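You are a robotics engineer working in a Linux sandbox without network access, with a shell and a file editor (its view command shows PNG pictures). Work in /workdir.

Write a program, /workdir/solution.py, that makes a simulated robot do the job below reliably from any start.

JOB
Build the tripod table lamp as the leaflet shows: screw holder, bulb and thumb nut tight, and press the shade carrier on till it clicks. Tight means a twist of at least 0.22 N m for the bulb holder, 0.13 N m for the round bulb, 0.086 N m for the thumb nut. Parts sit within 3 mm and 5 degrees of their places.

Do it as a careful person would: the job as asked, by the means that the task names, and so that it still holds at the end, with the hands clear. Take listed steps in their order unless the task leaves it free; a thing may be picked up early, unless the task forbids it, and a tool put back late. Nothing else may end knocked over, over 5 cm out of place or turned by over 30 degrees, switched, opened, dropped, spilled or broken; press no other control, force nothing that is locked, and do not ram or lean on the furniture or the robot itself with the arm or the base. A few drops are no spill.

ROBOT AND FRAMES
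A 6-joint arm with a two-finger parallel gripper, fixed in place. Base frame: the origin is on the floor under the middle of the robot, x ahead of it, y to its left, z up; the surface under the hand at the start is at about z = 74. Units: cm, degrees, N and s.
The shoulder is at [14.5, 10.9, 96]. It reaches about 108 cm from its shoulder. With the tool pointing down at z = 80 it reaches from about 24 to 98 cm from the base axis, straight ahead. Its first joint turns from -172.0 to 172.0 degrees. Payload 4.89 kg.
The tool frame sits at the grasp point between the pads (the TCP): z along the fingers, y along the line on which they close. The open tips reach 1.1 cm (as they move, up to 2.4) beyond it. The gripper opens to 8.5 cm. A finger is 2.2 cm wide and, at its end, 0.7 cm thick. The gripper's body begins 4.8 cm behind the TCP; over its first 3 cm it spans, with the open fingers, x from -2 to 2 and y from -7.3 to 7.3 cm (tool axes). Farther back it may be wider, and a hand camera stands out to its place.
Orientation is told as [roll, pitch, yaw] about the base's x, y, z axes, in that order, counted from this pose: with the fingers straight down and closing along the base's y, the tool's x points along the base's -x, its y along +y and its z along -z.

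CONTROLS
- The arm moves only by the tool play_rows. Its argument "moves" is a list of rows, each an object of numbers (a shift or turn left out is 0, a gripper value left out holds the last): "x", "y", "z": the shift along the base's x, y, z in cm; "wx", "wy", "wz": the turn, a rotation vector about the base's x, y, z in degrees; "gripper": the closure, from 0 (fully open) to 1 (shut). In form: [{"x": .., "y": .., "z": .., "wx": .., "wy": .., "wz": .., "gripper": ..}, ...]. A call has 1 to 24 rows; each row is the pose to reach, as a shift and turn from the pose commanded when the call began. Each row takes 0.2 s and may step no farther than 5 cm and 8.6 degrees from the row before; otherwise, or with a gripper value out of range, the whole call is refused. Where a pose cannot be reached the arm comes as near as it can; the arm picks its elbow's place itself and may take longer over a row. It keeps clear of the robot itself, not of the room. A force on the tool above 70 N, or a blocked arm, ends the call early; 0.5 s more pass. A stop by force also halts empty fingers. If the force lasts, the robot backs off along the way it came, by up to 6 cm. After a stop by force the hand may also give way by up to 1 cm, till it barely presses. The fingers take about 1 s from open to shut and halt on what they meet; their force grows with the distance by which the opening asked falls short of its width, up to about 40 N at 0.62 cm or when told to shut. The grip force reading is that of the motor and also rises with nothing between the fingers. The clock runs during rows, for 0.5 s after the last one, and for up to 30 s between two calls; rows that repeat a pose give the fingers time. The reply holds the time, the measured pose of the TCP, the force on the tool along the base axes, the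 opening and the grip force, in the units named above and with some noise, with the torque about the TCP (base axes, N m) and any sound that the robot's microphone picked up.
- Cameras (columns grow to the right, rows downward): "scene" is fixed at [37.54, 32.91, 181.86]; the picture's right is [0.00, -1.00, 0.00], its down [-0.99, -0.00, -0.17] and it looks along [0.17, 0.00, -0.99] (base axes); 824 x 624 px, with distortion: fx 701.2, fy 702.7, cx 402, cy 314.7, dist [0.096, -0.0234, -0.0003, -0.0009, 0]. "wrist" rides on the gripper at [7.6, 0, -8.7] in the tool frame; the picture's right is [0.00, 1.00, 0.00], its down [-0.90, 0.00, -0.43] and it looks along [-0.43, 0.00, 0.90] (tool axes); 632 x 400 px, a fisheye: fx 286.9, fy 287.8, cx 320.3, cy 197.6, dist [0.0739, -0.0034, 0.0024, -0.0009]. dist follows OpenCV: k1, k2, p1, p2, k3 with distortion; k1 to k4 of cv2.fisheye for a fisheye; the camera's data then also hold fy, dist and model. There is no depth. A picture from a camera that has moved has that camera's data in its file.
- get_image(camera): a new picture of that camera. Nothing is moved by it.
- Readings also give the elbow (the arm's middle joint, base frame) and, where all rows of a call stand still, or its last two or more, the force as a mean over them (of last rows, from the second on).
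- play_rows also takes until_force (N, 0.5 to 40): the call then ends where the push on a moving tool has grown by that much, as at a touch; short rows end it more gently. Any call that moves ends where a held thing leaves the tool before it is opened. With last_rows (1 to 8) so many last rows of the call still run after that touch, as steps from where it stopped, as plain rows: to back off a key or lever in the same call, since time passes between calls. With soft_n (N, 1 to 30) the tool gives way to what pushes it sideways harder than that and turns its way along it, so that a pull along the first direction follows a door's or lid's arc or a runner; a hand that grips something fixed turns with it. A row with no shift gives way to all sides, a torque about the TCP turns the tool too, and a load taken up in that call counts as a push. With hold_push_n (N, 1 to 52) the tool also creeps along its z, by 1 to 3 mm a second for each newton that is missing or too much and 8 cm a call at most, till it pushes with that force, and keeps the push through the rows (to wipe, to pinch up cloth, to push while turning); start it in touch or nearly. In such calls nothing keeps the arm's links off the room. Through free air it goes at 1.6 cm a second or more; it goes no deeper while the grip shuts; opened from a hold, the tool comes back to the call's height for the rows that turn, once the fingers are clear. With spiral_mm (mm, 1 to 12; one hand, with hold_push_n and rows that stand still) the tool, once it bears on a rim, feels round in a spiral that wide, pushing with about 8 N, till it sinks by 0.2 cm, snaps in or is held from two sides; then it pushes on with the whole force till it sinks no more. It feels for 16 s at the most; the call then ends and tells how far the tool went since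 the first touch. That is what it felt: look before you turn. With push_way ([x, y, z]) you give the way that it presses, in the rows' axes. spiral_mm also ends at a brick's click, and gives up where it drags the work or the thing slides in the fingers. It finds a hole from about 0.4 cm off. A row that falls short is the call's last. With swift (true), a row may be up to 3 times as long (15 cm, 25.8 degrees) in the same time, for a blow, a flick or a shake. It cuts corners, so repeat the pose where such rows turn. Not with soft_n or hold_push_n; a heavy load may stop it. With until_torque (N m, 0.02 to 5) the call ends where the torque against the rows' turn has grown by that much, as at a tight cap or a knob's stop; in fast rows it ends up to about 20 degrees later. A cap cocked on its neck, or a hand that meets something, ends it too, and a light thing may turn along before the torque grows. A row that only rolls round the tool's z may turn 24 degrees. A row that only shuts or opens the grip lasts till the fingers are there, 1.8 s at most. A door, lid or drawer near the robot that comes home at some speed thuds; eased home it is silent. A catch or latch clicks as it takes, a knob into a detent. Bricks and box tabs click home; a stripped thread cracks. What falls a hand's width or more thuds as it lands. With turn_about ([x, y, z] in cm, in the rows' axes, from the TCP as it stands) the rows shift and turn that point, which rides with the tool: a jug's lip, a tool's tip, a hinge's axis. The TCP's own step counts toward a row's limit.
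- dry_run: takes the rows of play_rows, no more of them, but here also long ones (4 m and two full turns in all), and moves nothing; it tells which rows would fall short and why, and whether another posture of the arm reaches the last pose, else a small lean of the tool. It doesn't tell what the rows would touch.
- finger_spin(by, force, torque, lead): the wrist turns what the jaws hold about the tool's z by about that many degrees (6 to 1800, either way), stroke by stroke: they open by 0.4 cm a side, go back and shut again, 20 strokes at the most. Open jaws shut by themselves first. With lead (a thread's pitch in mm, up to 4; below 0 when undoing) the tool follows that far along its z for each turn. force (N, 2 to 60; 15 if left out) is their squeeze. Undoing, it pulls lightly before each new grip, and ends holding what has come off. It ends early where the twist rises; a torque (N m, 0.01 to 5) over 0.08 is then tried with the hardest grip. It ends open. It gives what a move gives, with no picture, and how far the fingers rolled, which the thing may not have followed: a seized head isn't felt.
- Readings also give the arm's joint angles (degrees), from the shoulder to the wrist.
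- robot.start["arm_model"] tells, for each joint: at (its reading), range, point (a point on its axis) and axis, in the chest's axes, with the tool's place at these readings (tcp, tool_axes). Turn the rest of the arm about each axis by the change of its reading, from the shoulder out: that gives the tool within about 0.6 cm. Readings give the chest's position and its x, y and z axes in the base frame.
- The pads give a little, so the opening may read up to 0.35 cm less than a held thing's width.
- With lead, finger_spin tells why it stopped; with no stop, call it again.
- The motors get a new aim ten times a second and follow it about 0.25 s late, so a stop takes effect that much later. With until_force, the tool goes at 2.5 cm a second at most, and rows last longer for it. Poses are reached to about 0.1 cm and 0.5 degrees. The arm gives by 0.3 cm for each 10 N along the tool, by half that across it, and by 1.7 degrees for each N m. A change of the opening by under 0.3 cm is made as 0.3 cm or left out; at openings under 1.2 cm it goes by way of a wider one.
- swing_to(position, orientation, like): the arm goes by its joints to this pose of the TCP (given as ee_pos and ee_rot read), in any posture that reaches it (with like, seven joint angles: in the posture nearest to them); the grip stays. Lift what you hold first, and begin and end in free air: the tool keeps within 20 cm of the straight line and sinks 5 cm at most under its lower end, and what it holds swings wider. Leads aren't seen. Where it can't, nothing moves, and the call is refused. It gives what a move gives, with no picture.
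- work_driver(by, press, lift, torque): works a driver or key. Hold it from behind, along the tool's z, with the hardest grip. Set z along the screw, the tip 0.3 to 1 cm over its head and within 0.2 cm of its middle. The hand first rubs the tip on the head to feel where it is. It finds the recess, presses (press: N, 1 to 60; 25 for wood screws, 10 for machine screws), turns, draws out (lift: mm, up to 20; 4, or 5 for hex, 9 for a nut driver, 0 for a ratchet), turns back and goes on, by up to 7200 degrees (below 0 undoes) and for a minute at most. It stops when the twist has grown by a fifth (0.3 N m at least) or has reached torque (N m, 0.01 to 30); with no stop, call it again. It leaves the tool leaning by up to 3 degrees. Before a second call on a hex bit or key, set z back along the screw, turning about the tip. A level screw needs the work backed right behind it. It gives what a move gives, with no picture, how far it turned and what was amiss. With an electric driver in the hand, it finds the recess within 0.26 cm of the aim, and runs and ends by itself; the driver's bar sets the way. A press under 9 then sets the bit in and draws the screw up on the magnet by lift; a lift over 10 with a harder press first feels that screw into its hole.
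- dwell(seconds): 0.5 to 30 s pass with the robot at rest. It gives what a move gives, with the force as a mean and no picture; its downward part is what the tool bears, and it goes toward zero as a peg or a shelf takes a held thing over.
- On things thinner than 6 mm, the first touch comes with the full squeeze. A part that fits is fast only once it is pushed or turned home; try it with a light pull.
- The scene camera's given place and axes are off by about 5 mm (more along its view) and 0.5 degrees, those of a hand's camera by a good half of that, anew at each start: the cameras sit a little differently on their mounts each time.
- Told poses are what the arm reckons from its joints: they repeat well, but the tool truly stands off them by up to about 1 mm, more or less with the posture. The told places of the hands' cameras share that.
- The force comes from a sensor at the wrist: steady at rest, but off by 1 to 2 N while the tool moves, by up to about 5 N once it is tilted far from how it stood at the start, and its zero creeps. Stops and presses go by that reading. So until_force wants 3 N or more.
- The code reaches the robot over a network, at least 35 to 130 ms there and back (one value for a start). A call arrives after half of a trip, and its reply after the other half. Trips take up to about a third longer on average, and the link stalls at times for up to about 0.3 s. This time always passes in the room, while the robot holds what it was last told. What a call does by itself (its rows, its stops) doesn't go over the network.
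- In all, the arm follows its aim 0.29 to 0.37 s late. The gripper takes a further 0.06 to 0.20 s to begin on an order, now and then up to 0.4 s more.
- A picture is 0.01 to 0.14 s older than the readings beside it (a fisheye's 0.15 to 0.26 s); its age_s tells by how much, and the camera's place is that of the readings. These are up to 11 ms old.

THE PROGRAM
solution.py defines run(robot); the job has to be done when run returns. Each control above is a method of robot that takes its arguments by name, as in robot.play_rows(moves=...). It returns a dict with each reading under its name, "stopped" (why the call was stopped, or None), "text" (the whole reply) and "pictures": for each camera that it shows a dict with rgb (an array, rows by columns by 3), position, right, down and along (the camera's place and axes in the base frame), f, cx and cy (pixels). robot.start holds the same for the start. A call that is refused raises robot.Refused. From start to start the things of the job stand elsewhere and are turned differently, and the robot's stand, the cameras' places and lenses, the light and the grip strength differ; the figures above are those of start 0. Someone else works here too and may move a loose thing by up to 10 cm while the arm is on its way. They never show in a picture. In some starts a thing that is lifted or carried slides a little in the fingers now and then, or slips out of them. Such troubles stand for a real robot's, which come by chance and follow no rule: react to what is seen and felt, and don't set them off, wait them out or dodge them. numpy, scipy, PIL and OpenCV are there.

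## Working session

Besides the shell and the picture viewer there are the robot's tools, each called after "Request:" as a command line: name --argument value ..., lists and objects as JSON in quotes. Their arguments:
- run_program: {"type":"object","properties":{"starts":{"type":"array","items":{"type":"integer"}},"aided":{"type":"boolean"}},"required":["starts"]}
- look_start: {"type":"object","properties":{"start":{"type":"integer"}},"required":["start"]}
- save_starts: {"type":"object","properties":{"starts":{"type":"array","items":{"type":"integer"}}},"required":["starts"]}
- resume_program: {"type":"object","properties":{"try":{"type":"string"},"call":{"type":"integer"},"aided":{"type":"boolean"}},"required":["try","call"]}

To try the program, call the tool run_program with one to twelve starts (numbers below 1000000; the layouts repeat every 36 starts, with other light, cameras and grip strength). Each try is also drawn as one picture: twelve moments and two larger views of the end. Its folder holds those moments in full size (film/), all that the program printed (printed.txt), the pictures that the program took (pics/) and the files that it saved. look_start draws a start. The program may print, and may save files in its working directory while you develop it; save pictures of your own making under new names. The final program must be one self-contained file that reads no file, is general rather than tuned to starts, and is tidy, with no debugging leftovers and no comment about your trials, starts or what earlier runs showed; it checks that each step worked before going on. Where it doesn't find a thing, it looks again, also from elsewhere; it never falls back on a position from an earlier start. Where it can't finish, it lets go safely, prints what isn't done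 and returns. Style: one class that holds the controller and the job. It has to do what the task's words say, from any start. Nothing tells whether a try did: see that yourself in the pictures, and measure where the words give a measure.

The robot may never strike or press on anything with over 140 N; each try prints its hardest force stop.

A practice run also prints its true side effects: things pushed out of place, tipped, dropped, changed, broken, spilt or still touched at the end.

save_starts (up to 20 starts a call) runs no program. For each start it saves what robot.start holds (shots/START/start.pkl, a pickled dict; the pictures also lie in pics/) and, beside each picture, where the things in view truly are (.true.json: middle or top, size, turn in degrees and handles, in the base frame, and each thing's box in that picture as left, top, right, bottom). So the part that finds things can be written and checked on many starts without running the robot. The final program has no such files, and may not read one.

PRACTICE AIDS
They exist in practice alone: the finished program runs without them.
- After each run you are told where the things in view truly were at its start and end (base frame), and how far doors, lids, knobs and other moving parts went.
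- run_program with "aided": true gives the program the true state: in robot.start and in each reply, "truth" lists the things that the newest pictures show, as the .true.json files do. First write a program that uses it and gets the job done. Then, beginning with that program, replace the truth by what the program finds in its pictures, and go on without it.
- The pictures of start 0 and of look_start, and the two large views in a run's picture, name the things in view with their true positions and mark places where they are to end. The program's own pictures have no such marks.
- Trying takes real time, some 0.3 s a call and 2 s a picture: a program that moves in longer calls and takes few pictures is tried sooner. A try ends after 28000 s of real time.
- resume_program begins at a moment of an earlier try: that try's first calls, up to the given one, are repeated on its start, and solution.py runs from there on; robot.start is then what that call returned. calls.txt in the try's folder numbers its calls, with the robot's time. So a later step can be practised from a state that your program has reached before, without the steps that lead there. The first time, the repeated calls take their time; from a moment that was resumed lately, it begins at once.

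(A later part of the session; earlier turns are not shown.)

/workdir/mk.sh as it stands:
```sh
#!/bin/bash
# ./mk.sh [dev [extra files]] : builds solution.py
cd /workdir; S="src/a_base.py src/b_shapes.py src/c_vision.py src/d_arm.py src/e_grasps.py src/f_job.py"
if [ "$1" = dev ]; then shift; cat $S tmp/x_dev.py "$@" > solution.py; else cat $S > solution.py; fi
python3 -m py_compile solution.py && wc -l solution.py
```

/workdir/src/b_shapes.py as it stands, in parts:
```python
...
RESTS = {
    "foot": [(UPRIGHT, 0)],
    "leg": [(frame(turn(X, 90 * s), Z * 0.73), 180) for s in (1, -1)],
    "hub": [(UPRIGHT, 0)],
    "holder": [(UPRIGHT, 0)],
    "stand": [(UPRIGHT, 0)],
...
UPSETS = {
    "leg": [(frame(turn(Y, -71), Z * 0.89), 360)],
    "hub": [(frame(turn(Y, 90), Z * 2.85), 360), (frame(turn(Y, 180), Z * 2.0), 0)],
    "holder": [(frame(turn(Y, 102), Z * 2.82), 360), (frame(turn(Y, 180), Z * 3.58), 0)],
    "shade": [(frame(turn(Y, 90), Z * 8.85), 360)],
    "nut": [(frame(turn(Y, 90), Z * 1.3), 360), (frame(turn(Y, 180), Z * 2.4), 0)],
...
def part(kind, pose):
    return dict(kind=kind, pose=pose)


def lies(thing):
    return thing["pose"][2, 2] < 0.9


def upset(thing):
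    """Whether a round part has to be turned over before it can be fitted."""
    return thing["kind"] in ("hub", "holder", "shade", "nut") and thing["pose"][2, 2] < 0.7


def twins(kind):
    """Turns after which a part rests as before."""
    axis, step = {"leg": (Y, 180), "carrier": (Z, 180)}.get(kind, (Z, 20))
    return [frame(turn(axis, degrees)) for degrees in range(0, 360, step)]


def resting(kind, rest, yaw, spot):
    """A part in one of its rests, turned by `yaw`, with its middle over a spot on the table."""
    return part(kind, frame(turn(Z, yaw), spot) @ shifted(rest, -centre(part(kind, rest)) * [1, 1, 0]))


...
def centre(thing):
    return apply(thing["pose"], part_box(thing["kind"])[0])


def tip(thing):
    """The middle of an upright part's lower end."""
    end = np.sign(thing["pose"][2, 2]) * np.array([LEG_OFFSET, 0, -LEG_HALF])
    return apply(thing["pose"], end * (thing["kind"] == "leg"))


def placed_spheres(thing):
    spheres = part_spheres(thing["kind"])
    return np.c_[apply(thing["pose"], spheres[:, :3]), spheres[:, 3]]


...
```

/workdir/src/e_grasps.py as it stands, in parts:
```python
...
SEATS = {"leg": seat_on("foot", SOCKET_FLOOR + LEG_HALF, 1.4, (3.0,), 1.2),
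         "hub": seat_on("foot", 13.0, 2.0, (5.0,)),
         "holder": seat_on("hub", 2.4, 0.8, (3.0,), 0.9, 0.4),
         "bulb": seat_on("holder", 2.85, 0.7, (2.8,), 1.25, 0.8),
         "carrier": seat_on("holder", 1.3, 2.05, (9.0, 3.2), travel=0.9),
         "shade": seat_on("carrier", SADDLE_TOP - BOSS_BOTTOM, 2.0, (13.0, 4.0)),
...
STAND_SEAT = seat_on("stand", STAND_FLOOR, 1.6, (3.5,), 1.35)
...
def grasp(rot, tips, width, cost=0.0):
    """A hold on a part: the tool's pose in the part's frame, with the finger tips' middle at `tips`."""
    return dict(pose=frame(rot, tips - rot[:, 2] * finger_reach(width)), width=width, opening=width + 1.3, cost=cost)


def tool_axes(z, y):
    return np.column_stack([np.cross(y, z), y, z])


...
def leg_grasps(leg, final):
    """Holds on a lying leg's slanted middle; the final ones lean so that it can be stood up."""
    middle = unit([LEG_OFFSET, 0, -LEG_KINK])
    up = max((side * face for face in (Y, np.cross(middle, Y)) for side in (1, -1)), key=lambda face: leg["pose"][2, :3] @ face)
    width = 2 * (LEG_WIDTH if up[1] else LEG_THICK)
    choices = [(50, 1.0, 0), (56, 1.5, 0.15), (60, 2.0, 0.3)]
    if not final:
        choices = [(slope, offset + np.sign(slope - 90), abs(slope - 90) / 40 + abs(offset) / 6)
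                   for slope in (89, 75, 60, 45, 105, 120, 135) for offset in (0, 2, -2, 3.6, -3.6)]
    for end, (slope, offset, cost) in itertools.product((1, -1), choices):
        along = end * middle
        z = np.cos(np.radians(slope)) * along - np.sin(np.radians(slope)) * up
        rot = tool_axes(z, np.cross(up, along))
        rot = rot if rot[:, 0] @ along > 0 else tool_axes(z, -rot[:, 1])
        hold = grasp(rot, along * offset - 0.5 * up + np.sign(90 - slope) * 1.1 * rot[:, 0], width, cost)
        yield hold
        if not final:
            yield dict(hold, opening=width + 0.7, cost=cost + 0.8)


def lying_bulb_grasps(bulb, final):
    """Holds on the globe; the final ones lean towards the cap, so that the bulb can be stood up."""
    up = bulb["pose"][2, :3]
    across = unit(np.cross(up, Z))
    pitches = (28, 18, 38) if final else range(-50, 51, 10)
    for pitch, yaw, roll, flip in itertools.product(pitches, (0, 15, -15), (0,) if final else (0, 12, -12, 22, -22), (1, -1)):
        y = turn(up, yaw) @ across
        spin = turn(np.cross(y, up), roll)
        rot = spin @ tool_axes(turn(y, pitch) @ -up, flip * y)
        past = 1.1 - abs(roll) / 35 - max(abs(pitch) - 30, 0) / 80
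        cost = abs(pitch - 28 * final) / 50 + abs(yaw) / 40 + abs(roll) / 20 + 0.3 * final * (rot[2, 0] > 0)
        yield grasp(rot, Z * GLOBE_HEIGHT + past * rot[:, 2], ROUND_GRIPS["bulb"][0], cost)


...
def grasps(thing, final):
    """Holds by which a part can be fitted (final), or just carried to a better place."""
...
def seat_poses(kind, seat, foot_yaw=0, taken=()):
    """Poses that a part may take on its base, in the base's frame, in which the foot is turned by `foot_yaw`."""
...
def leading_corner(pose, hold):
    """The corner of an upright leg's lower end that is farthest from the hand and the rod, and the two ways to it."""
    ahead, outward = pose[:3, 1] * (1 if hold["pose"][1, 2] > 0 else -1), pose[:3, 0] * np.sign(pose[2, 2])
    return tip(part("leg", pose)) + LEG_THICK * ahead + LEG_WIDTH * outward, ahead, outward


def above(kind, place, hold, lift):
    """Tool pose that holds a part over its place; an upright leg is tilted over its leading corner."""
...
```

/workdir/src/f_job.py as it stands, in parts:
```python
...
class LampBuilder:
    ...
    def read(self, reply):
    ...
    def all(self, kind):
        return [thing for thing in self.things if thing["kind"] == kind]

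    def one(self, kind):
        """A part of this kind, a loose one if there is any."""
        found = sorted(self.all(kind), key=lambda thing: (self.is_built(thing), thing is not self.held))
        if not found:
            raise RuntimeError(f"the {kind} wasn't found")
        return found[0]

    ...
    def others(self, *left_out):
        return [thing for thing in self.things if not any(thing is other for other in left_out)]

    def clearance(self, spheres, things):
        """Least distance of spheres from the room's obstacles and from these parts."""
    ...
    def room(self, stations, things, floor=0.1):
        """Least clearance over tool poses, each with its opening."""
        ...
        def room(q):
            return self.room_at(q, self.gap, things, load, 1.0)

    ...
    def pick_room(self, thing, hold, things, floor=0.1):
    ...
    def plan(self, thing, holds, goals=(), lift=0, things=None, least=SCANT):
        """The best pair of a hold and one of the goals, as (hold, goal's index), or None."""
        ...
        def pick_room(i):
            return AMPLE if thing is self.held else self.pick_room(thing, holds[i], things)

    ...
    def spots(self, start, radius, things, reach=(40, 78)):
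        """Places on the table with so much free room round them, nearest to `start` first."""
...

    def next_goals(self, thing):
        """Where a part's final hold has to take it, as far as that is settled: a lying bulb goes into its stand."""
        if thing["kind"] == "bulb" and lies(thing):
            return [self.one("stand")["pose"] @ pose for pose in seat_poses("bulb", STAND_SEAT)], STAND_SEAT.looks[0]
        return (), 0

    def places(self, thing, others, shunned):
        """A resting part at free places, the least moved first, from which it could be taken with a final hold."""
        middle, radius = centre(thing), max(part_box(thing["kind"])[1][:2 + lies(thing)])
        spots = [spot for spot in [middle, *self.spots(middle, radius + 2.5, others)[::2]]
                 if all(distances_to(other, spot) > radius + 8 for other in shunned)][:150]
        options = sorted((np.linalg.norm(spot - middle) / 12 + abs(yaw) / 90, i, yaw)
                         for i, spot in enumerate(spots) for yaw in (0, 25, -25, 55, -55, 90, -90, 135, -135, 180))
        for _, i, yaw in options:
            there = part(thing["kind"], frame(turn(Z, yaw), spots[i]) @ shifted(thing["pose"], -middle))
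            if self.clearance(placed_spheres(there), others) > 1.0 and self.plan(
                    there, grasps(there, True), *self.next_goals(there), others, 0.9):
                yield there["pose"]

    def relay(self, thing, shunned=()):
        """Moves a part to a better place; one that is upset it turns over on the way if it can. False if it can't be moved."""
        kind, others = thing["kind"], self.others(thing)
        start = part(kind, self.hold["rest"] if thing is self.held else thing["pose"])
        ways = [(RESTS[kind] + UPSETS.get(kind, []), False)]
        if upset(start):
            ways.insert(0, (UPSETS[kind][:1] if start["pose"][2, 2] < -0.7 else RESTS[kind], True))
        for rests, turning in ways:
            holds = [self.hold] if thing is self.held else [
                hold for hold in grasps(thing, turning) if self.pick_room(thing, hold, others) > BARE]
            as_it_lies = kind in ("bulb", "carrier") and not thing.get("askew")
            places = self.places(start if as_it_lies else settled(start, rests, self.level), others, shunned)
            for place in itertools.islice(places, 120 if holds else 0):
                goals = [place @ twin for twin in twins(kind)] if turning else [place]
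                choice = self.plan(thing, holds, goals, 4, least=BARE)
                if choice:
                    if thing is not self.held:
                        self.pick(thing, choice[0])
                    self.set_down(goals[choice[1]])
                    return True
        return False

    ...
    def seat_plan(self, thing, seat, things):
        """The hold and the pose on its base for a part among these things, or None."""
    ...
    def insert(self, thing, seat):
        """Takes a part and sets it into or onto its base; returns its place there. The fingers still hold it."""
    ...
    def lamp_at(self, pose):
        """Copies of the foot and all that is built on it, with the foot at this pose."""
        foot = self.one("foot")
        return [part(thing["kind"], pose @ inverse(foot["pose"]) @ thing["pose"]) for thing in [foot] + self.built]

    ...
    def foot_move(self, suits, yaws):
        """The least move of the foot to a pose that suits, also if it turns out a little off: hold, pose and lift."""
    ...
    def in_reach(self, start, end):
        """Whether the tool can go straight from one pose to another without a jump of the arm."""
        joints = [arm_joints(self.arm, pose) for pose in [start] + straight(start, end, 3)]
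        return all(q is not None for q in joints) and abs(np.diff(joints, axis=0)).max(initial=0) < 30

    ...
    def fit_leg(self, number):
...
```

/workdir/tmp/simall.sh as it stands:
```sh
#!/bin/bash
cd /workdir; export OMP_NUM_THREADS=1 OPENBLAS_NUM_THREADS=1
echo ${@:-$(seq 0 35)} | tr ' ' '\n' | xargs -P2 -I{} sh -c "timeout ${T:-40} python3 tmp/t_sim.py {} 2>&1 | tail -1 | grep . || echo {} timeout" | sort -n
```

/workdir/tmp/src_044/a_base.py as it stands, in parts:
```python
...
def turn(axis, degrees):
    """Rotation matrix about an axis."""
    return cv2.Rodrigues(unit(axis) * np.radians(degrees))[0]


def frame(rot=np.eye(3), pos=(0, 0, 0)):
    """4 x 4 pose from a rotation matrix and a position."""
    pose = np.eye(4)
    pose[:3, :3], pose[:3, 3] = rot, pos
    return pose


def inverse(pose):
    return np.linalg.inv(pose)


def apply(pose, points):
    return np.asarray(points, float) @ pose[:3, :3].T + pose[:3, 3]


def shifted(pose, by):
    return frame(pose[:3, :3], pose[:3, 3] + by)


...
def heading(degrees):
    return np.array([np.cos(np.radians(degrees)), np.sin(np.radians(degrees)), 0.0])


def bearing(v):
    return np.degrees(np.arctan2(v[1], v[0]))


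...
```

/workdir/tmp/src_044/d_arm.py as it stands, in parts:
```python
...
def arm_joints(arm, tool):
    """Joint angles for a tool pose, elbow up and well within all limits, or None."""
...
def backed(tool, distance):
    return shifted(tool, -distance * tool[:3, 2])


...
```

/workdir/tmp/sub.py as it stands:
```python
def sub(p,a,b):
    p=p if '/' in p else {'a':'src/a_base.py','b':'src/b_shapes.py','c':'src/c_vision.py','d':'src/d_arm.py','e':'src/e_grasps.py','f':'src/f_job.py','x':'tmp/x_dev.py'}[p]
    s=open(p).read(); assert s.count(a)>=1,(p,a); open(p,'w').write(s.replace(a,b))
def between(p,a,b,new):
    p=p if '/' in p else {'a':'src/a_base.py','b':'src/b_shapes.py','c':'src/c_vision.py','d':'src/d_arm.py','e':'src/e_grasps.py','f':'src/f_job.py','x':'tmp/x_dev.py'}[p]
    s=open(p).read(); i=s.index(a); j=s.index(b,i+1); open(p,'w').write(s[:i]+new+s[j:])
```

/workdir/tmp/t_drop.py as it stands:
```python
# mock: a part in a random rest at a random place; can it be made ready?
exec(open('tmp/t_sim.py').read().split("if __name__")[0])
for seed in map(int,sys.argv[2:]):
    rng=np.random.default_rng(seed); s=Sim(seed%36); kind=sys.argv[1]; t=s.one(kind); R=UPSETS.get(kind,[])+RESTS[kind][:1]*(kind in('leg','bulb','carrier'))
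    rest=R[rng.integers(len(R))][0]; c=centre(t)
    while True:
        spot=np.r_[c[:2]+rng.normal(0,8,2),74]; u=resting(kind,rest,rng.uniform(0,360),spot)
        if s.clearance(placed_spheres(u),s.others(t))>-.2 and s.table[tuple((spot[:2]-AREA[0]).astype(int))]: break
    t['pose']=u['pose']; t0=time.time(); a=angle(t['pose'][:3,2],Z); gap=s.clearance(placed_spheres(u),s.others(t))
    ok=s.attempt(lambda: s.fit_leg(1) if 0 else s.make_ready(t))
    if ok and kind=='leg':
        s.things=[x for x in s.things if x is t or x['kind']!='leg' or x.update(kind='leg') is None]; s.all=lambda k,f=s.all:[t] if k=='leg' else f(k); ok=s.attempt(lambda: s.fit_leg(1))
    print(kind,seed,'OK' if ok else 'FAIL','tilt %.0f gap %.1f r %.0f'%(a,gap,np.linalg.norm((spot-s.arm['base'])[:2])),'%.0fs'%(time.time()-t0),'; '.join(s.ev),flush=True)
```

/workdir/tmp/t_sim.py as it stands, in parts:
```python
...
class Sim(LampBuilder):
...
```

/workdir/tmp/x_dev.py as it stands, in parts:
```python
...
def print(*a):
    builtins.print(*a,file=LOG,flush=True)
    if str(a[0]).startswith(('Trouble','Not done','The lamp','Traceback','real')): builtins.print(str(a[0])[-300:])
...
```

View /workdir/tmp/m.png

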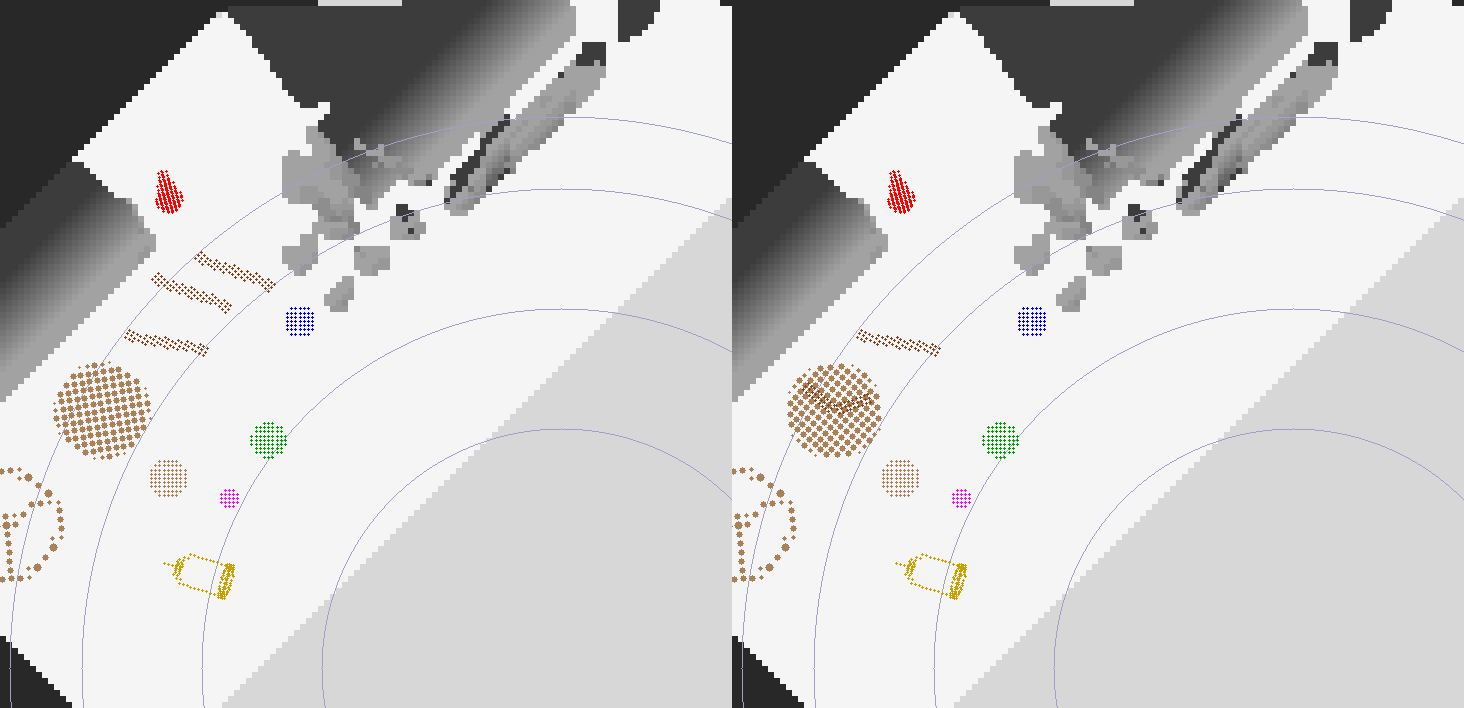

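```bash
cd /workdir && cat > tmp/dbg1.py <<'E'
exec(open('tmp/t_sim.py').read().split("if __name__")[0])
s=Sim(24); s.fit_leg(1); s.fit_leg(2)
foot=s.one('foot'); loose=s.others(foot,*s.built)
print([round(s.pick_room(foot,h,loose),2) for h in grasps(foot,True)])
leg=s.one('leg'); print([round(s.pick_room(leg,h,s.others(leg)),2) for h in grasps(leg,True)])
sp=s.spots(foot['pose'][:3,3],10.5,loose,(48,80)); print(len(sp),sp[:5])
for p in [foot['pose'][:3,3],*sp[:3]]:
  print(p,[y for y in range(-180,180,10) if s.seat_plan(leg,SEATS['leg'],loose+s.lamp_at(frame(turn(Z,y)@foot['pose'][:3,:3],p)))])
  way=p-foot['pose'][:3,3]; sweep = np.vstack([placed_spheres(foot) + np.r_[step, 0] for step in np.linspace(0 * Z, way, 12)[1:]]); print(s.clearance(sweep + [0, 0, 7, 0], loose))
print([(round(s.joints[5]),) for _ in [0]],[ (None if (q:=arm_joints(s.arm,foot['pose']@h['pose'])) is None else round(q[5])) for h in grasps(foot,True)])
E
python3 tmp/dbg1.py
```

```text
[3.0, 3.0, 3.0, 3.0, 3.0, 3.0, 3.0, 3.0, 3.0, -inf, 3.0, 3.0, 3.0, 3.0, 3.0, 3.0, 3.0, 3.0]
[3.0, 3.0, 3.0, -inf, -inf, -inf]
183 [[18. 76. 74.]
 [16. 76. 74.]
 [16. 78. 74.]
 [16. 74. 74.]
 [14. 76. 74.]]
[49.  76.5 74. ] [-150, -120]
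3.0
[18. 76. 74.] [-160, -150, -140, -130, -120, -110, -100, -90, 140, 150, 160]
-0.7421811038414604
[16. 76. 74.] [-150, -140, -130, -120, -110, -100, -90, 140, 150, 160, 170]
-0.7321931492887864
[16. 78. 74.] [-150, -130, -120, -110, -100, 150, 160, 170]
-0.9267293017320296
[(17,)] [2, -18, -38, -58, -78, -98, -118, -138, -158, None, 162, 142, 122, 102, 82, 62, 42, 22]
```

```bash
cd /workdir && cat >> tmp/dbg1.py <<'E'
start=foot['pose']; n=0
for p in sp[::12]:
  way=p-start[:3,3]; sweep = np.vstack([placed_spheres(foot) + np.r_[step, 0] for step in np.linspace(0 * Z, way, 12)[1:]])
  ys=[y for y in range(-180,180,20) if s.seat_plan(leg,SEATS['leg'],loose+s.lamp_at(frame(turn(Z,y)@start[:3,:3],p)))]
  print(p,'%.1f'%s.clearance(sweep + [0, 0, 7, 0], loose),ys)
for y in (-150,-140,-130,-120,-110):
  P=frame(turn(Z,y)@start[:3,:3],start[:3,3]); th=loose+s.lamp_at(P)
  poses=seat_poses('leg',SEATS['leg'],0,[apply(inverse(start), l["pose"][:3, 3]) for l in s.built])
  for h in grasps(leg,True)[:3]:
    for g in poses:
      t=P@g@h['pose']; q=arm_joints(s.arm,t); o=above('leg',P@g,h,3); print(y,q, arm_joints(s.arm,o) is not None, '%.2f'%s.room([(t,2.1),(o,1.3),(backed(t,3),2.1),(backed(t,7),2.1)],[x for x in th if x is not leg])) if t[2,2]<.1 else 0
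E
python3 tmp/dbg1.py | tail -32
```

```text
[(17,)] [2, -18, -38, -58, -78, -98, -118, -138, -158, None, 162, 142, 122, 102, 82, 62, 42, 22]
[18. 76. 74.] -0.7 [-160, -140, -120, -100, 140, 160]
[28. 44. 74.] 3.0 [-140, -120, -60, -20, 0]
[ 8. 68. 74.] 2.4 [-180, -160, -100, -80, 160]
[40. 34. 74.] 3.0 [-160, -140, -80, 0, 20]
[ 4. 70. 74.] 1.6 [-180, -160, -100, -80, -60, 160]
[46. 28. 74.] 3.0 [-180, -160, -140, -40, -20, 20, 100]
[50. 24. 74.] 3.0 [-180, -160, -140, -20, 0, 20, 100]
[58. 22. 74.] 1.7 [-180, -160, -140, 0, 100, 160]
[56. 18. 74.] 3.0 [-180, -160, -100, 0, 80, 100, 160]
[64. 16. 74.] -1.3 [-180, -160, 80, 100, 120, 140, 160]
[70. 14. 74.] -1.5 [-180, -160, 80, 100, 120, 140, 160]
[72. 10. 74.] -1.5 [-180, -160, 80, 100, 120, 140, 160]
[70.  4. 74.] -1.5 [-180, -160, 80, 100, 120, 140, 160]
[74.  0. 74.] -1.5 [60, 80, 100, 120, 140, 160]
[78. -4. 74.] -1.5 [60, 80, 100, 120, 140, 160]
[ 82. -10.  74.] -1.5 [60, 80, 100, 120, 140]
-150 [ 39.2  60.3  74.4 173.8  50.2 -65.9] True -0.12
-150 [ 37.8  63.6  72.6 177.8  43.8 -65.1] True 0.25
-150 [ 36.9  66.4  70.6 180.4  39.6 -64.2] True 0.61
-140 [ 38.2  61.6  69.1 161.4  43.9 -78.2] True -0.12
-140 [ 36.9  64.8  67.  163.1  37.4 -78.5] True 0.25
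-140 [ 36.2  67.4  65.  164.1  33.1 -78.5] True -0.74
-130 [ 37.8  63.2  62.5 145.7  39.4 -92.5] True -0.12
-130 [ 36.7  66.1  60.1 144.2  33.  -94.8] True 0.25
-130 [ 36.   68.4  57.9 142.6  28.9 -96.6] True 0.29
-120 [  37.8   65.5   53.8  127.    37.  -108.2] True -0.12
-120 [  36.9   68.5   50.2  121.3   31.3 -112.9] True 0.25
-120 [  36.4   70.9   47.   116.3   27.6 -116.9] True 0.61
-110 [  38.2   69.8   41.2  105.8   36.8 -124.1] False -inf
-110 [  37.5   74.    34.3   95.7   32.1 -130.7] False -inf
-110 [  37.2   78.    27.5   86.9   29.3 -136. ] False -inf
```

```bash
cd /workdir && cat > tmp/a.py <<'E'
exec(open('tmp/sub.py').read())
between('f','    def foot_move(self','    def in_reach(self','''    def foot_move(self, suits, yaws):
        """The least move of the foot to a pose that suits, also if it turns out a little off: hold, pose and lift."""
        foot = self.one("foot")
        start, loose = foot["pose"], self.others(foot, *self.built)
        plate = placed_spheres(foot)[placed_spheres(foot)[:, 2] < self.level + 2]
        ways = [spot - start[:3, 3] for spot in self.spots(start[:3, 3], 10.5, loose, (48, 80))]
        nudges = [2.5 * heading(azimuth) for azimuth in range(0, 360, 45)]
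        ways += [way for way in nudges if self.clearance(plate + np.r_[way, 0], loose) > 0]
        options = []
        for way in [0 * Z, *ways]:
            sweep = np.vstack([plate + np.r_[step, 0] for step in np.linspace(0 * Z, way, 12)[1:]])
            rises = (rise for rise in (0, 2.7, 4.2, 6.2) if not way.any() or self.clearance(sweep + [0, 0, rise, 0], loose) > 0)
            for rise in itertools.islice(rises, 1):
                options += [(np.linalg.norm(way) / 8 + rise / 2 + abs(yaw) / 120, 1.3 + rise,
                             frame(turn(Z, yaw) @ start[:3, :3], start[:3, 3] + way)) for yaw in yaws]
        for offs in ((0, 6, -6), (0,)):
            for _, lift, pose in sorted(options, key=lambda option: option[0]):
                if all(suits(pose @ frame(turn(Z, off))) for off in offs):
                    holds = [hold for hold in grasps(foot, True)
                             if self.in_reach(shifted(start @ hold["pose"], lift * Z), shifted(pose @ hold["pose"], lift * Z))]
                    choice = self.plan(foot, holds, [pose], lift, loose)
                    if choice:
                        return choice[0], pose, lift
        raise RuntimeError("there is no good place for the lamp")

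''')
E
python3 tmp/a.py; T=90 tmp/simall.sh 24 20 33 9 1 7 3 12 2>&1 | cut -c1-170; for k in "hub 5" "leg 6 11 9" "nut 1"; do python3 tmp/t_drop.py $k 2>&1 | cut -c1-250; done
```

```text
1 OK 10s 1242 rows foot 0/-120; relay nut 16 t0; foot 28/0
3 OK 15s 1169 rows relay leg 0 t90; foot 2/-100; foot 18/0
7 OK 11s 1197 rows foot 0/-140; relay carrier 0 t101; foot 28/0
9 OK 9s 1233 rows foot 0/20; foot 0/-60; foot 28/0
12 OK 10s 1208 rows foot 2/-40; foot 0/-120; foot 2/0
20 OK 15s 1227 rows foot 0/-40; foot 0/-120; foot 28/0^
24 OK 11s 1246 rows foot 0/40; foot 2/-120; relay bulb 26 t72; foot 18/0
33 OK 14s 1385 rows foot 0/-40; foot 0/-120; relay carrier 26 t101; foot 41/0^
hub 5 FAIL tilt 180 gap 2.8 r 81 45s relay hub 2 t90; relay hub 0 t90; relay hub 0 t90; relay hub 0 t90; relay hub 0 t90; relay hub 0 t90; ** the hub can't be brought to lie right; (45s)
leg 6 FAIL tilt 71 gap 0.1 r 68 1s relay leg 24 t71; ** the leg doesn't go on
leg 11 FAIL tilt 71 gap 3.0 r 95 0s ** the leg doesn't go on
leg 9 FAIL tilt 71 gap 3.0 r 93 0s relay leg 0 t71X; ** the leg can't be reached
nut 1 FAIL tilt 90 gap 1.4 r 96 0s relay nut 0 t90X; ** the nut can't be reached
```

```bash
cd /workdir && cat > tmp/dbg1.py <<'E'
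import sys; sys.argv=['x','leg','11']
src=open('tmp/t_drop.py').read()
exec(open('tmp/t_sim.py').read().split("if __name__")[0])
f0=Sim.feel
def feel(s,way,f=4):
    r=f0(s,way,f); print('feel',way.round(2),tip(s.held).round(2), s.touches); return r
Sim.feel=feel
s0=Sim.stand_up
def su(s,place):
    print('before',tip(s.held),tip(part('leg',place)), s.hold['pose'].round(2)); s0(s,place); print('after',tip(s.held))
Sim.stand_up=su
np.set_printoptions(precision=2)
exec(src.split('\n',2)[2])
E
python3 tmp/dbg1.py | head -24
```

```text
feel [-0. -0. -3.] [40.3  69.21 76.74] [0.65, 0.3, 0.45, 1.1]
feel [-0.  -0.  -1.2] [41.13 70.54 76.49] [0.3, 0.45, 1.1]
feel [-0.24 -0.87  0.  ] [41.05 70.25 76.54] [0.45, 1.1]
feel [-1.25  0.34 -0.3 ] [40.62 70.37 76.44] [1.1]
before [40.62 70.37 76.44] [40.67 70.4  75.  ] [[ 0.79  0.   -0.62  2.66]
 [ 0.   -1.    0.    0.  ]
 [-0.62  0.   -0.79 -0.79]
 [ 0.    0.    0.    1.  ]]
after [41.9  70.02 76.45]
feel [-0.  -0.  -1.6] [41.9  70.02 75.35] []
feel [-0.  -0.  -1.2] [41.71 70.38 76.64] []
feel [-0.24 -0.87  0.  ] [41.57 69.9  76.69] []
feel [-1.25  0.34 -0.3 ] [41.1  70.03 76.58] []
before [41.1  70.03 76.58] [40.67 70.4  75.  ] [[ 0.79  0.   -0.62  2.66]
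 [ 0.   -1.    0.    0.  ]
 [-0.62  0.   -0.79 -0.79]
 [ 0.    0.    0.    1.  ]]
after [41.08 70.09 76.24]
feel [-0.  -0.  -1.6] [41.08 70.09 75.74] []
feel [-0.  -0.  -1.2] [40.55 70.7  76.64] []
feel [-0.24 -0.87  0.  ] [40.42 70.22 76.69] []
feel [-1.25  0.34 -0.3 ] [39.95 70.35 76.58] []
before [39.95 70.35 76.58] [40.67 70.4  75.  ] [[ 0.79  0.   -0.62  2.66]
 [ 0.   -1.    0.    0.  ]
```

```bash
cd /workdir && cat > tmp/a.py <<'E'
exec(open('tmp/sub.py').read())
sub('e','(1 if hold["pose"][1, 2] > 0 else -1)','(1 if hold["pose"][1, 2] > -0.3 else -1)')
between('e','    choices = [(50, 1.0, 0)','def lying_bulb_grasps','''    choices = [(50, 1.0, 0, 0), (56, 1.5, 0, 0.15), (60, 2.0, 0, 0.3)]
    if not final:
        choices = [(slope, offset + np.sign(slope - 90), 0, abs(slope - 90) / 40 + abs(offset) / 6)
                   for slope in (89, 75, 60, 45, 105, 120, 135) for offset in (0, 2, -2, 3.6, -3.6)]
        choices += [(slope, 0, roll, 2.5) for slope in (89, 70, 110) for roll in (16, -16)]
    for end, (slope, offset, roll, cost) in itertools.product((1, -1), choices):
        along = end * middle
        z = np.cos(np.radians(slope)) * along - np.sin(np.radians(slope)) * up
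        rot = tool_axes(z, np.cross(up, along))
        rot = turn(along, roll) @ (rot if rot[:, 0] @ along > 0 else tool_axes(z, -rot[:, 1]))
        depth = 0.5 - abs(roll) / 30
        hold = grasp(rot, along * offset - depth * up + np.sign(90 - slope) * 1.1 * rot[:, 0], width, cost)
        yield hold
        if not final:
            yield dict(hold, opening=width + 0.7, cost=cost + 0.8)


''')
between('f','    def next_goals(self','    def places(self','''    def next_goals(self, thing):
        """Where a final hold has to take a part that can't be fitted as it lies, and how high over that it comes."""
        if thing["kind"] == "bulb" and lies(thing):
            return [self.one("stand")["pose"] @ pose for pose in seat_poses("bulb", STAND_SEAT)], STAND_SEAT.looks[0]
        if upset(thing):
            spot = np.r_[centre(thing)[:2], self.level]
            there = resting(thing["kind"], next_rests(thing)[0][0], bearing(self.arm["base"] - spot), spot)
            return [there["pose"] @ twin for twin in twins(thing["kind"])], 4
        return (), 0

''')
sub('f','''            ways.insert(0, (UPSETS[kind][:1] if start["pose"][2, 2] < -0.7 else RESTS[kind], True))''','''            ways.insert(0, (next_rests(start), True))''')
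sub('b','''def twins(kind):''','''def next_rests(thing):
    """The rests of an upset part that are a quarter turn nearer to upright."""
    return UPSETS[thing["kind"]][:1] if thing["pose"][2, 2] < -0.7 else RESTS[thing["kind"]]


def twins(kind):''')
E
python3 tmp/a.py; (for k in "hub 0 1 2 3 4 5" "leg 6 11 9" ; do python3 tmp/t_drop.py $k 2>&1 | cut -c1-250; done > tmp/o1.txt &  for k in "nut 0 1 2 3 4 5" "holder 0 1 2 3 4 5"; do python3 tmp/t_drop.py $k 2>&1 | cut -c1-250; done; wait; cat tmp/o1.txt)
```

```text
nut 0 OK tilt 180 gap 1.1 r 82 32s relay nut 22 t90; relay nut 0 t0; (32s)
nut 1 FAIL tilt 90 gap 1.4 r 96 0s relay nut 0 t90X; ** the nut can't be reached
nut 2 OK tilt 180 gap 3.0 r 56 3s relay nut 1 t90; relay nut 0 t0
nut 3 OK tilt 180 gap 3.0 r 79 3s relay nut 4 t90; relay nut 0 t0
nut 4 OK tilt 180 gap 1.2 r 67 5s relay nut 7 t90; relay nut 0 t0
nut 5 OK tilt 180 gap 3.0 r 81 3s relay nut 16 t90; relay nut 0 t0
holder 0 OK tilt 180 gap 3.0 r 38 2s relay holder 1 t102; relay holder 1 t0
holder 1 OK tilt 102 gap 3.0 r 59 1s relay holder 1 t0
holder 2 OK tilt 180 gap 1.7 r 51 3s relay holder 1 t102; relay holder 1 t0
holder 3 OK tilt 180 gap 0.9 r 58 4s relay holder 1 t102; relay holder 1 t0
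holder 4 OK tilt 180 gap 3.0 r 49 2s relay holder 1 t102; relay holder 1 t0
holder 5 OK tilt 180 gap 2.1 r 78 12s relay holder 11 t102; relay holder 1 t0
hub 0 OK tilt 180 gap 2.4 r 55 3s relay hub 2 t90; relay hub 2 t0
hub 1 OK tilt 90 gap -0.2 r 70 1s relay hub 6 t0
hub 2 OK tilt 180 gap -0.1 r 72 2s relay hub 4 t90; relay hub 2 t0
hub 3 OK tilt 180 gap 1.6 r 51 2s relay hub 2 t90; relay hub 2 t0
hub 4 OK tilt 180 gap 3.0 r 38 2s relay hub 2 t90; relay hub 2 t0
hub 5 OK tilt 180 gap 2.8 r 81 2s relay hub 7 t90; relay hub 2 t0
leg 6 OK tilt 71 gap 0.1 r 68 1s relay leg 24 t71
leg 11 OK tilt 71 gap 3.0 r 95 0s 
leg 9 FAIL tilt 71 gap 3.0 r 93 33s relay leg 0 t71; ** there is no good place for the lamp; (33s)
```

```bash
cd /workdir && ./mk.sh dev
```

```text
2147 solution.py
```

Request:
run_program --starts '[12,23,28,33,1,3,20,22]' --aided true

```text
start 12: the program ran to its end; ended at 1593 s after 762 calls; force stops 0; side effects: none; picture: runs/044_start12/film.png
truly, at the start (base frame, cm): lamp foot middle [47.9, 68.3, 82.1], turned -59.0 degrees; lamp leg middle [60.0, 56.9, 74.7], turned -49.0 degrees; lamp leg middle [68.1, 53.0, 74.7], turned -46.0 degrees; lamp leg middle [72.0, 46.2, 74.7], turned -39.0 degrees; lamp hub middle [41.7, 48.4, 75.0], turned 103.0 degrees; drum shade middle [33.8, 84.8, 79.3], turned 133.0 degrees; bulb holder middle [41.4, 33.4, 75.8], turned 175.0 degrees; round bulb middle [84.6, 52.4, 75.5], turned 1.0 degrees; shade carrier middle [32.2, 52.1, 75.8], turned -34.0 degrees; thumb nut middle [11.1, 66.3, 75.2], turned 132.0 degrees
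truly, at the end (base frame, cm): lamp foot middle [47.9, 64.1, 82.1], turned 142.0 degrees; lamp leg middle [49.2, 61.0, 81.6], turned 112.0 degrees; lamp leg middle [44.6, 64.6, 81.6], turned -8.0 degrees; lamp hub middle [48.0, 64.1, 88.0], turned 110.0 degrees; drum shade middle [47.9, 64.1, 95.3], turned 71.0 degrees; bulb holder middle [47.9, 64.1, 90.8], turned 158.0 degrees; round bulb middle [47.9, 64.1, 94.4], turned 110.0 degrees; shade carrier middle [47.9, 64.1, 95.4], turned 131.0 degrees; thumb nut middle [47.9, 64.1, 101.7], turned -14.0 degrees
Trouble: the shade slipped out of the fingers.
The lamp is built.
real 839 s cpu 99 s mem 302 MB

start 23: the program ran to its end; ended at 1911 s after 957 calls; force stops 0; side effects: none; picture: runs/044_start23/film.png
truly, at the start (base frame, cm): lamp foot middle [46.5, 68.4, 82.1], turned -102.0 degrees; lamp leg middle [62.4, 58.5, 74.7], turned -45.0 degrees; lamp leg middle [67.9, 53.7, 74.7], turned -45.0 degrees; lamp leg middle [73.2, 48.4, 74.7], turned -45.0 degrees; lamp hub middle [52.7, 37.6, 75.0], turned 63.0 degrees; drum shade middle [29.3, 93.5, 79.3], turned 133.0 degrees; bulb holder middle [41.0, 43.9, 75.8], turned -129.0 degrees; round bulb middle [83.2, 54.2, 75.5], turned 124.0 degrees; shade carrier middle [29.8, 56.3, 75.8], turned 11.0 degrees; thumb nut middle [28.2, 70.9, 75.2], turned 174.0 degrees; bulb stand middle [64.0, 36.4, 75.0], turned -45.0 degrees; block letter middle [67.5, 28.6, 77.4], turned -45.0 degrees; block letter middle [73.9, 35.0, 77.4], turned -45.0 degrees; block letter middle [73.2, 23.0, 77.4], turned -45.0 degrees
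truly, at the end (base frame, cm): lamp foot middle [48.0, 63.9, 82.1], turned 147.0 degrees; lamp leg middle [49.9, 66.7, 81.6], turned 58.0 degrees; lamp leg middle [49.5, 60.9, 81.6], turned 117.0 degrees; lamp leg middle [44.6, 64.1, 81.6], turned -3.0 degrees; lamp hub middle [47.9, 63.9, 88.0], turned 97.0 degrees; drum shade middle [50.5, 63.5, 80.7], turned 142.0 degrees; bulb holder middle [48.0, 63.9, 90.8], turned -165.0 degrees; round bulb middle [48.0, 63.9, 94.4], turned -123.0 degrees; shade carrier middle [48.1, 63.9, 95.4], turned 148.0 degrees; thumb nut middle [28.2, 70.9, 75.2], turned 174.0 degrees
Trouble: the leg isn't between the fingers.
Trouble: the leg doesn't go on.
Trouble: the carrier isn't where it was.
Trouble: the shade slipped out of the fingers.
Trouble: the foot wasn't found again.
Trouble: the foot wasn't found again.
Trouble: the foot wasn't found again.
Trouble: the foot wasn't found again.
Trouble: the foot wasn't found again.
Not done: shade, nut.
real 862 s cpu 86 s mem 397 MB

start 28: the program ran to its end; ended at 1670 s after 815 calls; force stops 0; side effects: none; picture: runs/044_start28/film.png
truly, at the start (base frame, cm): lamp foot middle [37.8, 56.9, 82.1], turned -45.0 degrees; lamp leg middle [50.9, 50.8, 74.7], turned -28.0 degrees; lamp leg middle [62.4, 48.4, 74.7], turned -42.0 degrees; lamp leg middle [70.1, 43.9, 74.7], turned -42.0 degrees; lamp hub middle [45.6, 68.4, 75.0], turned -166.0 degrees; drum shade middle [30.7, 90.3, 79.3], turned -48.0 degrees; bulb holder middle [21.5, 51.2, 75.8], turned -114.0 degrees; round bulb middle [28.9, 45.8, 75.5], turned 158.0 degrees; shade carrier middle [26.0, 62.5, 76.7], turned 61.0 degrees; thumb nut middle [5.5, 57.2, 75.2], turned 22.0 degrees
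truly, at the end (base frame, cm): lamp foot middle [37.9, 57.1, 82.1], turned -81.0 degrees; lamp leg middle [34.5, 56.7, 81.6], turned -169.0 degrees; lamp leg middle [40.0, 54.5, 81.6], turned 129.0 degrees; drum shade middle [37.9, 57.1, 95.3], turned 153.0 degrees; bulb holder middle [37.9, 57.1, 90.8], turned -169.0 degrees; round bulb middle [37.9, 57.1, 94.4], turned -123.0 degrees; shade carrier middle [37.8, 57.1, 95.4], turned 33.0 degrees; thumb nut middle [37.8, 57.1, 101.8], turned -178.0 degrees
Trouble: the carrier isn't where it was.
The lamp is built.
real 871 s cpu 79 s mem 310 MB

start 33: the program ran to its end; ended at 1113 s after 531 calls; force stops 0; side effects: none; picture: runs/044_start33/film.png
truly, at the start (base frame, cm): lamp foot middle [32.1, 78.1, 82.1], turned -46.0 degrees; lamp leg middle [52.6, 71.6, 74.7], turned -48.0 degrees; lamp leg middle [58.0, 65.5, 74.7], turned -48.0 degrees; lamp leg middle [62.2, 56.5, 74.7], turned -53.0 degrees; lamp hub middle [38.9, 53.8, 75.0], turned -167.0 degrees; drum shade middle [12.1, 85.9, 79.3], turned 131.0 degrees; bulb holder middle [25.8, 58.1, 75.8], turned -57.0 degrees; round bulb middle [47.2, 60.4, 75.5], turned 55.0 degrees; shade carrier middle [37.5, 90.7, 75.8], turned -140.0 degrees; thumb nut middle [20.5, 67.2, 75.2], turned -16.0 degrees; block letter middle [56.9, 39.2, 77.4], turned -45.0 degrees; block letter middle [62.6, 33.6, 77.4], turned -45.0 degrees; block letter middle [68.2, 27.9, 77.4], turned -45.0 degrees; bulb stand middle [53.4, 47.0, 75.0], turned -45.0 degrees; block letter middle [63.3, 45.6, 77.4], turned -45.0 degrees; block letter middle [68.9, 40.0, 77.4], turned -45.0 degrees
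truly, at the end (base frame, cm): lamp foot middle [31.9, 77.9, 82.1], turned 164.0 degrees; lamp leg middle [28.6, 77.0, 81.6], turned 13.0 degrees; lamp leg middle [34.3, 75.5, 81.6], turned 133.0 degrees; lamp leg middle [32.8, 81.1, 81.6], turned -106.0 degrees; lamp hub middle [38.9, 53.8, 75.0], turned -167.0 degrees; drum shade middle [12.1, 85.9, 79.3], turned 131.0 degrees; bulb holder middle [25.8, 58.1, 75.8], turned -57.0 degrees; round bulb middle [53.1, 46.9, 77.8], turned -180.0 degrees; shade carrier middle [37.7, 90.8, 75.8], turned -140.0 degrees; thumb nut middle [20.5, 67.2, 75.2], turned -16.0 degrees
Trouble: the carrier doesn't lie as it seemed.
Trouble: the carrier can't be reached.
Trouble: row 2 steps farther than a row can; nothing moved.
Trouble: row 1 steps farther than a row can; nothing moved.
Trouble: row 2 steps farther than a row can; nothing moved.
Trouble: row 1 steps farther than a row can; nothing moved.
Trouble: row 1 steps farther than a row can; nothing moved.
Not done: placing the foot, hub, holder, bulb, carrier, shade, nut.
real 559 s cpu 149 s mem 358 MB

start 1: the program ran to its end; ended at 1852 s after 868 calls; force stops 0; side effects: none; picture: runs/044_start1/film.png
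truly, at the start (base frame, cm): lamp foot middle [40.2, 73.2, 82.1], turned -100.0 degrees; lamp leg middle [51.8, 62.9, 74.7], turned -44.0 degrees; lamp leg middle [56.9, 57.5, 74.7], turned -47.0 degrees; lamp leg middle [67.0, 55.3, 74.7], turned -48.0 degrees; lamp hub middle [45.6, 49.6, 75.0], turned 106.0 degrees; drum shade middle [22.1, 92.8, 79.3], turned -51.0 degrees; bulb holder middle [21.1, 52.7, 75.8], turned -130.0 degrees; round bulb middle [24.6, 37.0, 75.5], turned 79.0 degrees; shade carrier middle [12.6, 60.0, 75.8], turned -53.0 degrees; thumb nut middle [34.9, 87.0, 75.2], turned -120.0 degrees
truly, at the end (base frame, cm): lamp foot middle [60.1, 54.1, 82.1], turned 143.0 degrees; lamp leg middle [56.7, 54.6, 81.6], turned -6.0 degrees; lamp leg middle [61.4, 51.0, 81.6], turned 113.0 degrees; lamp hub middle [60.1, 54.0, 88.0], turned 113.0 degrees; drum shade middle [60.0, 54.1, 95.2], turned -172.0 degrees; bulb holder middle [60.1, 54.1, 90.8], turned 152.0 degrees; round bulb middle [60.1, 54.1, 94.4], turned 121.0 degrees; shade carrier middle [60.1, 54.1, 95.4], turned 59.0 degrees; thumb nut middle [60.1, 54.1, 101.7], turned 96.0 degrees; block letter middle [56.9, 32.2, 77.4], turned -45.0 degrees; bulb stand middle [53.3, 39.9, 75.0], turned -45.0 degrees; block letter middle [63.3, 38.5, 77.4], turned -45.0 degrees; block letter middle [62.6, 26.5, 77.4], turned -45.0 degrees
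Trouble: a move ended short (out of reach).
Trouble: the carrier isn't where it was.
The lamp is built.
real 935 s cpu 79 s mem 319 MB

start 3: the program ran to its end; ended at 2024 s after 925 calls; force stops 0; side effects: none; picture: runs/044_start3/film.png
truly, at the start (base frame, cm): lamp foot middle [40.9, 62.3, 82.1], turned 130.0 degrees; lamp leg middle [60.3, 63.8, 74.7], turned -43.0 degrees; lamp leg middle [63.5, 56.5, 74.7], turned -44.0 degrees; lamp leg middle [74.7, 52.6, 74.7], turned -39.0 degrees; lamp hub middle [45.7, 44.1, 75.0], turned -76.0 degrees; drum shade middle [29.7, 95.5, 79.3], turned -51.0 degrees; bulb holder middle [55.6, 47.4, 75.8], turned -25.0 degrees; round bulb middle [32.4, 44.6, 75.5], turned -118.0 degrees; shade carrier middle [40.4, 83.9, 75.8], turned -38.0 degrees; thumb nut middle [28.5, 75.9, 75.2], turned 88.0 degrees; bulb stand middle [60.5, 40.0, 75.0], turned -45.0 degrees; block letter middle [64.0, 32.2, 77.4], turned -45.0 degrees; block letter middle [70.4, 38.5, 77.4], turned -45.0 degrees
truly, at the end (base frame, cm): lamp foot middle [28.0, 46.1, 82.1], turned 40.0 degrees; lamp leg middle [24.7, 45.6, 81.6], turned 10.0 degrees; lamp leg middle [30.2, 43.5, 81.6], turned 131.0 degrees; lamp leg middle [29.2, 49.3, 81.6], turned -110.0 degrees; lamp hub middle [28.0, 46.2, 88.0], turned -50.0 degrees; drum shade middle [28.0, 46.1, 95.3], turned -91.0 degrees; bulb holder middle [28.0, 46.1, 90.8], turned -63.0 degrees; round bulb middle [28.0, 46.1, 94.4], turned -133.0 degrees; shade carrier middle [28.0, 46.1, 95.4], turned -30.0 degrees; thumb nut middle [28.0, 46.1, 101.7], turned 32.0 degrees
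Trouble: a move ended short (out of reach).
Trouble: the leg doesn't go on.
Trouble: the holder isn't between the fingers.
Trouble: the shade slipped out of the fingers.
The lamp is built.
real 942 s cpu 91 s mem 358 MB

start 20: the program ran to its end; ended at 1411 s after 645 calls; force stops 0; side effects: none; picture: runs/044_start20/film.png
truly, at the start (base frame, cm): lamp foot middle [35.6, 60.1, 82.1], turned -40.0 degrees; lamp leg middle [52.0, 55.5, 74.7], turned -45.0 degrees; lamp leg middle [57.7, 50.3, 74.7], turned -44.0 degrees; lamp leg middle [60.9, 40.9, 74.7], turned -41.0 degrees; lamp hub middle [34.7, 41.6, 75.0], turned -52.0 degrees; drum shade middle [31.6, 92.2, 79.3], turned -131.0 degrees; bulb holder middle [20.6, 46.7, 75.8], turned 80.0 degrees; round bulb middle [44.2, 47.6, 75.5], turned 49.0 degrees; shade carrier middle [18.7, 64.2, 75.8], turned 42.0 degrees; thumb nut middle [45.2, 69.1, 75.2], turned -9.0 degrees
truly, at the end (base frame, cm): lamp foot middle [8.1, 54.0, 82.1], turned -80.0 degrees; lamp leg middle [10.2, 51.4, 81.6], turned 130.0 degrees; lamp leg middle [4.7, 53.5, 81.6], turned 10.0 degrees; lamp leg middle [9.2, 57.2, 81.6], turned 70.0 degrees; lamp hub middle [8.0, 54.1, 88.0], turned -27.0 degrees; drum shade middle [8.0, 54.0, 95.2], turned -97.0 degrees; bulb holder middle [8.1, 54.0, 90.8], turned 40.0 degrees; round bulb middle [8.0, 54.0, 94.4], turned -180.0 degrees; shade carrier middle [8.0, 54.0, 95.4], turned 143.0 degrees; thumb nut middle [8.0, 54.0, 101.7], turned -110.0 degrees
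The lamp is built.
real 702 s cpu 43 s mem 278 MB

start 22: the program ran to its end; ended at 2078 s after 932 calls; force stops 0; side effects: none; picture: runs/044_start22/film.png
truly, at the start (base frame, cm): lamp foot middle [26.3, 70.5, 82.1], turned 139.0 degrees; lamp leg middle [48.5, 72.8, 74.7], turned -45.0 degrees; lamp leg middle [53.1, 67.3, 74.7], turned -43.0 degrees; lamp leg middle [62.8, 59.7, 74.7], turned -20.0 degrees; lamp hub middle [20.4, 54.3, 75.0], turned -158.0 degrees; drum shade middle [5.8, 84.7, 79.3], turned -31.0 degrees; bulb holder middle [67.7, 71.4, 75.8], turned 46.0 degrees; round bulb middle [35.3, 56.6, 75.5], turned 149.0 degrees; shade carrier middle [41.5, 77.2, 75.8], turned -47.0 degrees; thumb nut middle [28.3, 89.2, 75.2], turned -85.0 degrees; block letter middle [53.4, 42.8, 77.4], turned -45.0 degrees; bulb stand middle [49.9, 50.6, 75.0], turned -45.0 degrees; block letter middle [59.0, 37.1, 77.4], turned -45.0 degrees
truly, at the end (base frame, cm): lamp foot middle [36.0, 48.1, 82.1], turned 41.0 degrees; lamp leg middle [38.2, 45.6, 81.6], turned 131.0 degrees; lamp leg middle [32.7, 47.6, 81.6], turned 13.0 degrees; lamp leg middle [37.2, 51.3, 81.6], turned 71.0 degrees; lamp hub middle [36.1, 48.1, 88.0], turned -152.0 degrees; drum shade middle [36.0, 48.1, 95.3], turned -128.0 degrees; bulb holder middle [36.0, 48.1, 90.8], turned -10.0 degrees; round bulb middle [36.0, 48.2, 94.4], turned 146.0 degrees; shade carrier middle [36.0, 48.2, 95.4], turned -128.0 degrees; thumb nut middle [36.1, 48.2, 101.7], turned 156.0 degrees; block letter middle [53.4, 42.8, 77.4], turned -45.0 degrees; bulb stand middle [49.8, 50.6, 75.0], turned -45.0 degrees; block letter middle [59.0, 37.1, 77.4], turned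 -45.0 degrees
Trouble: the shade slipped out of the fingers.
Trouble: the shade slipped out of the fingers.
Trouble: the nut wasn't found.
The lamp is built.
real 1004 s cpu 130 s mem 355 MB
```

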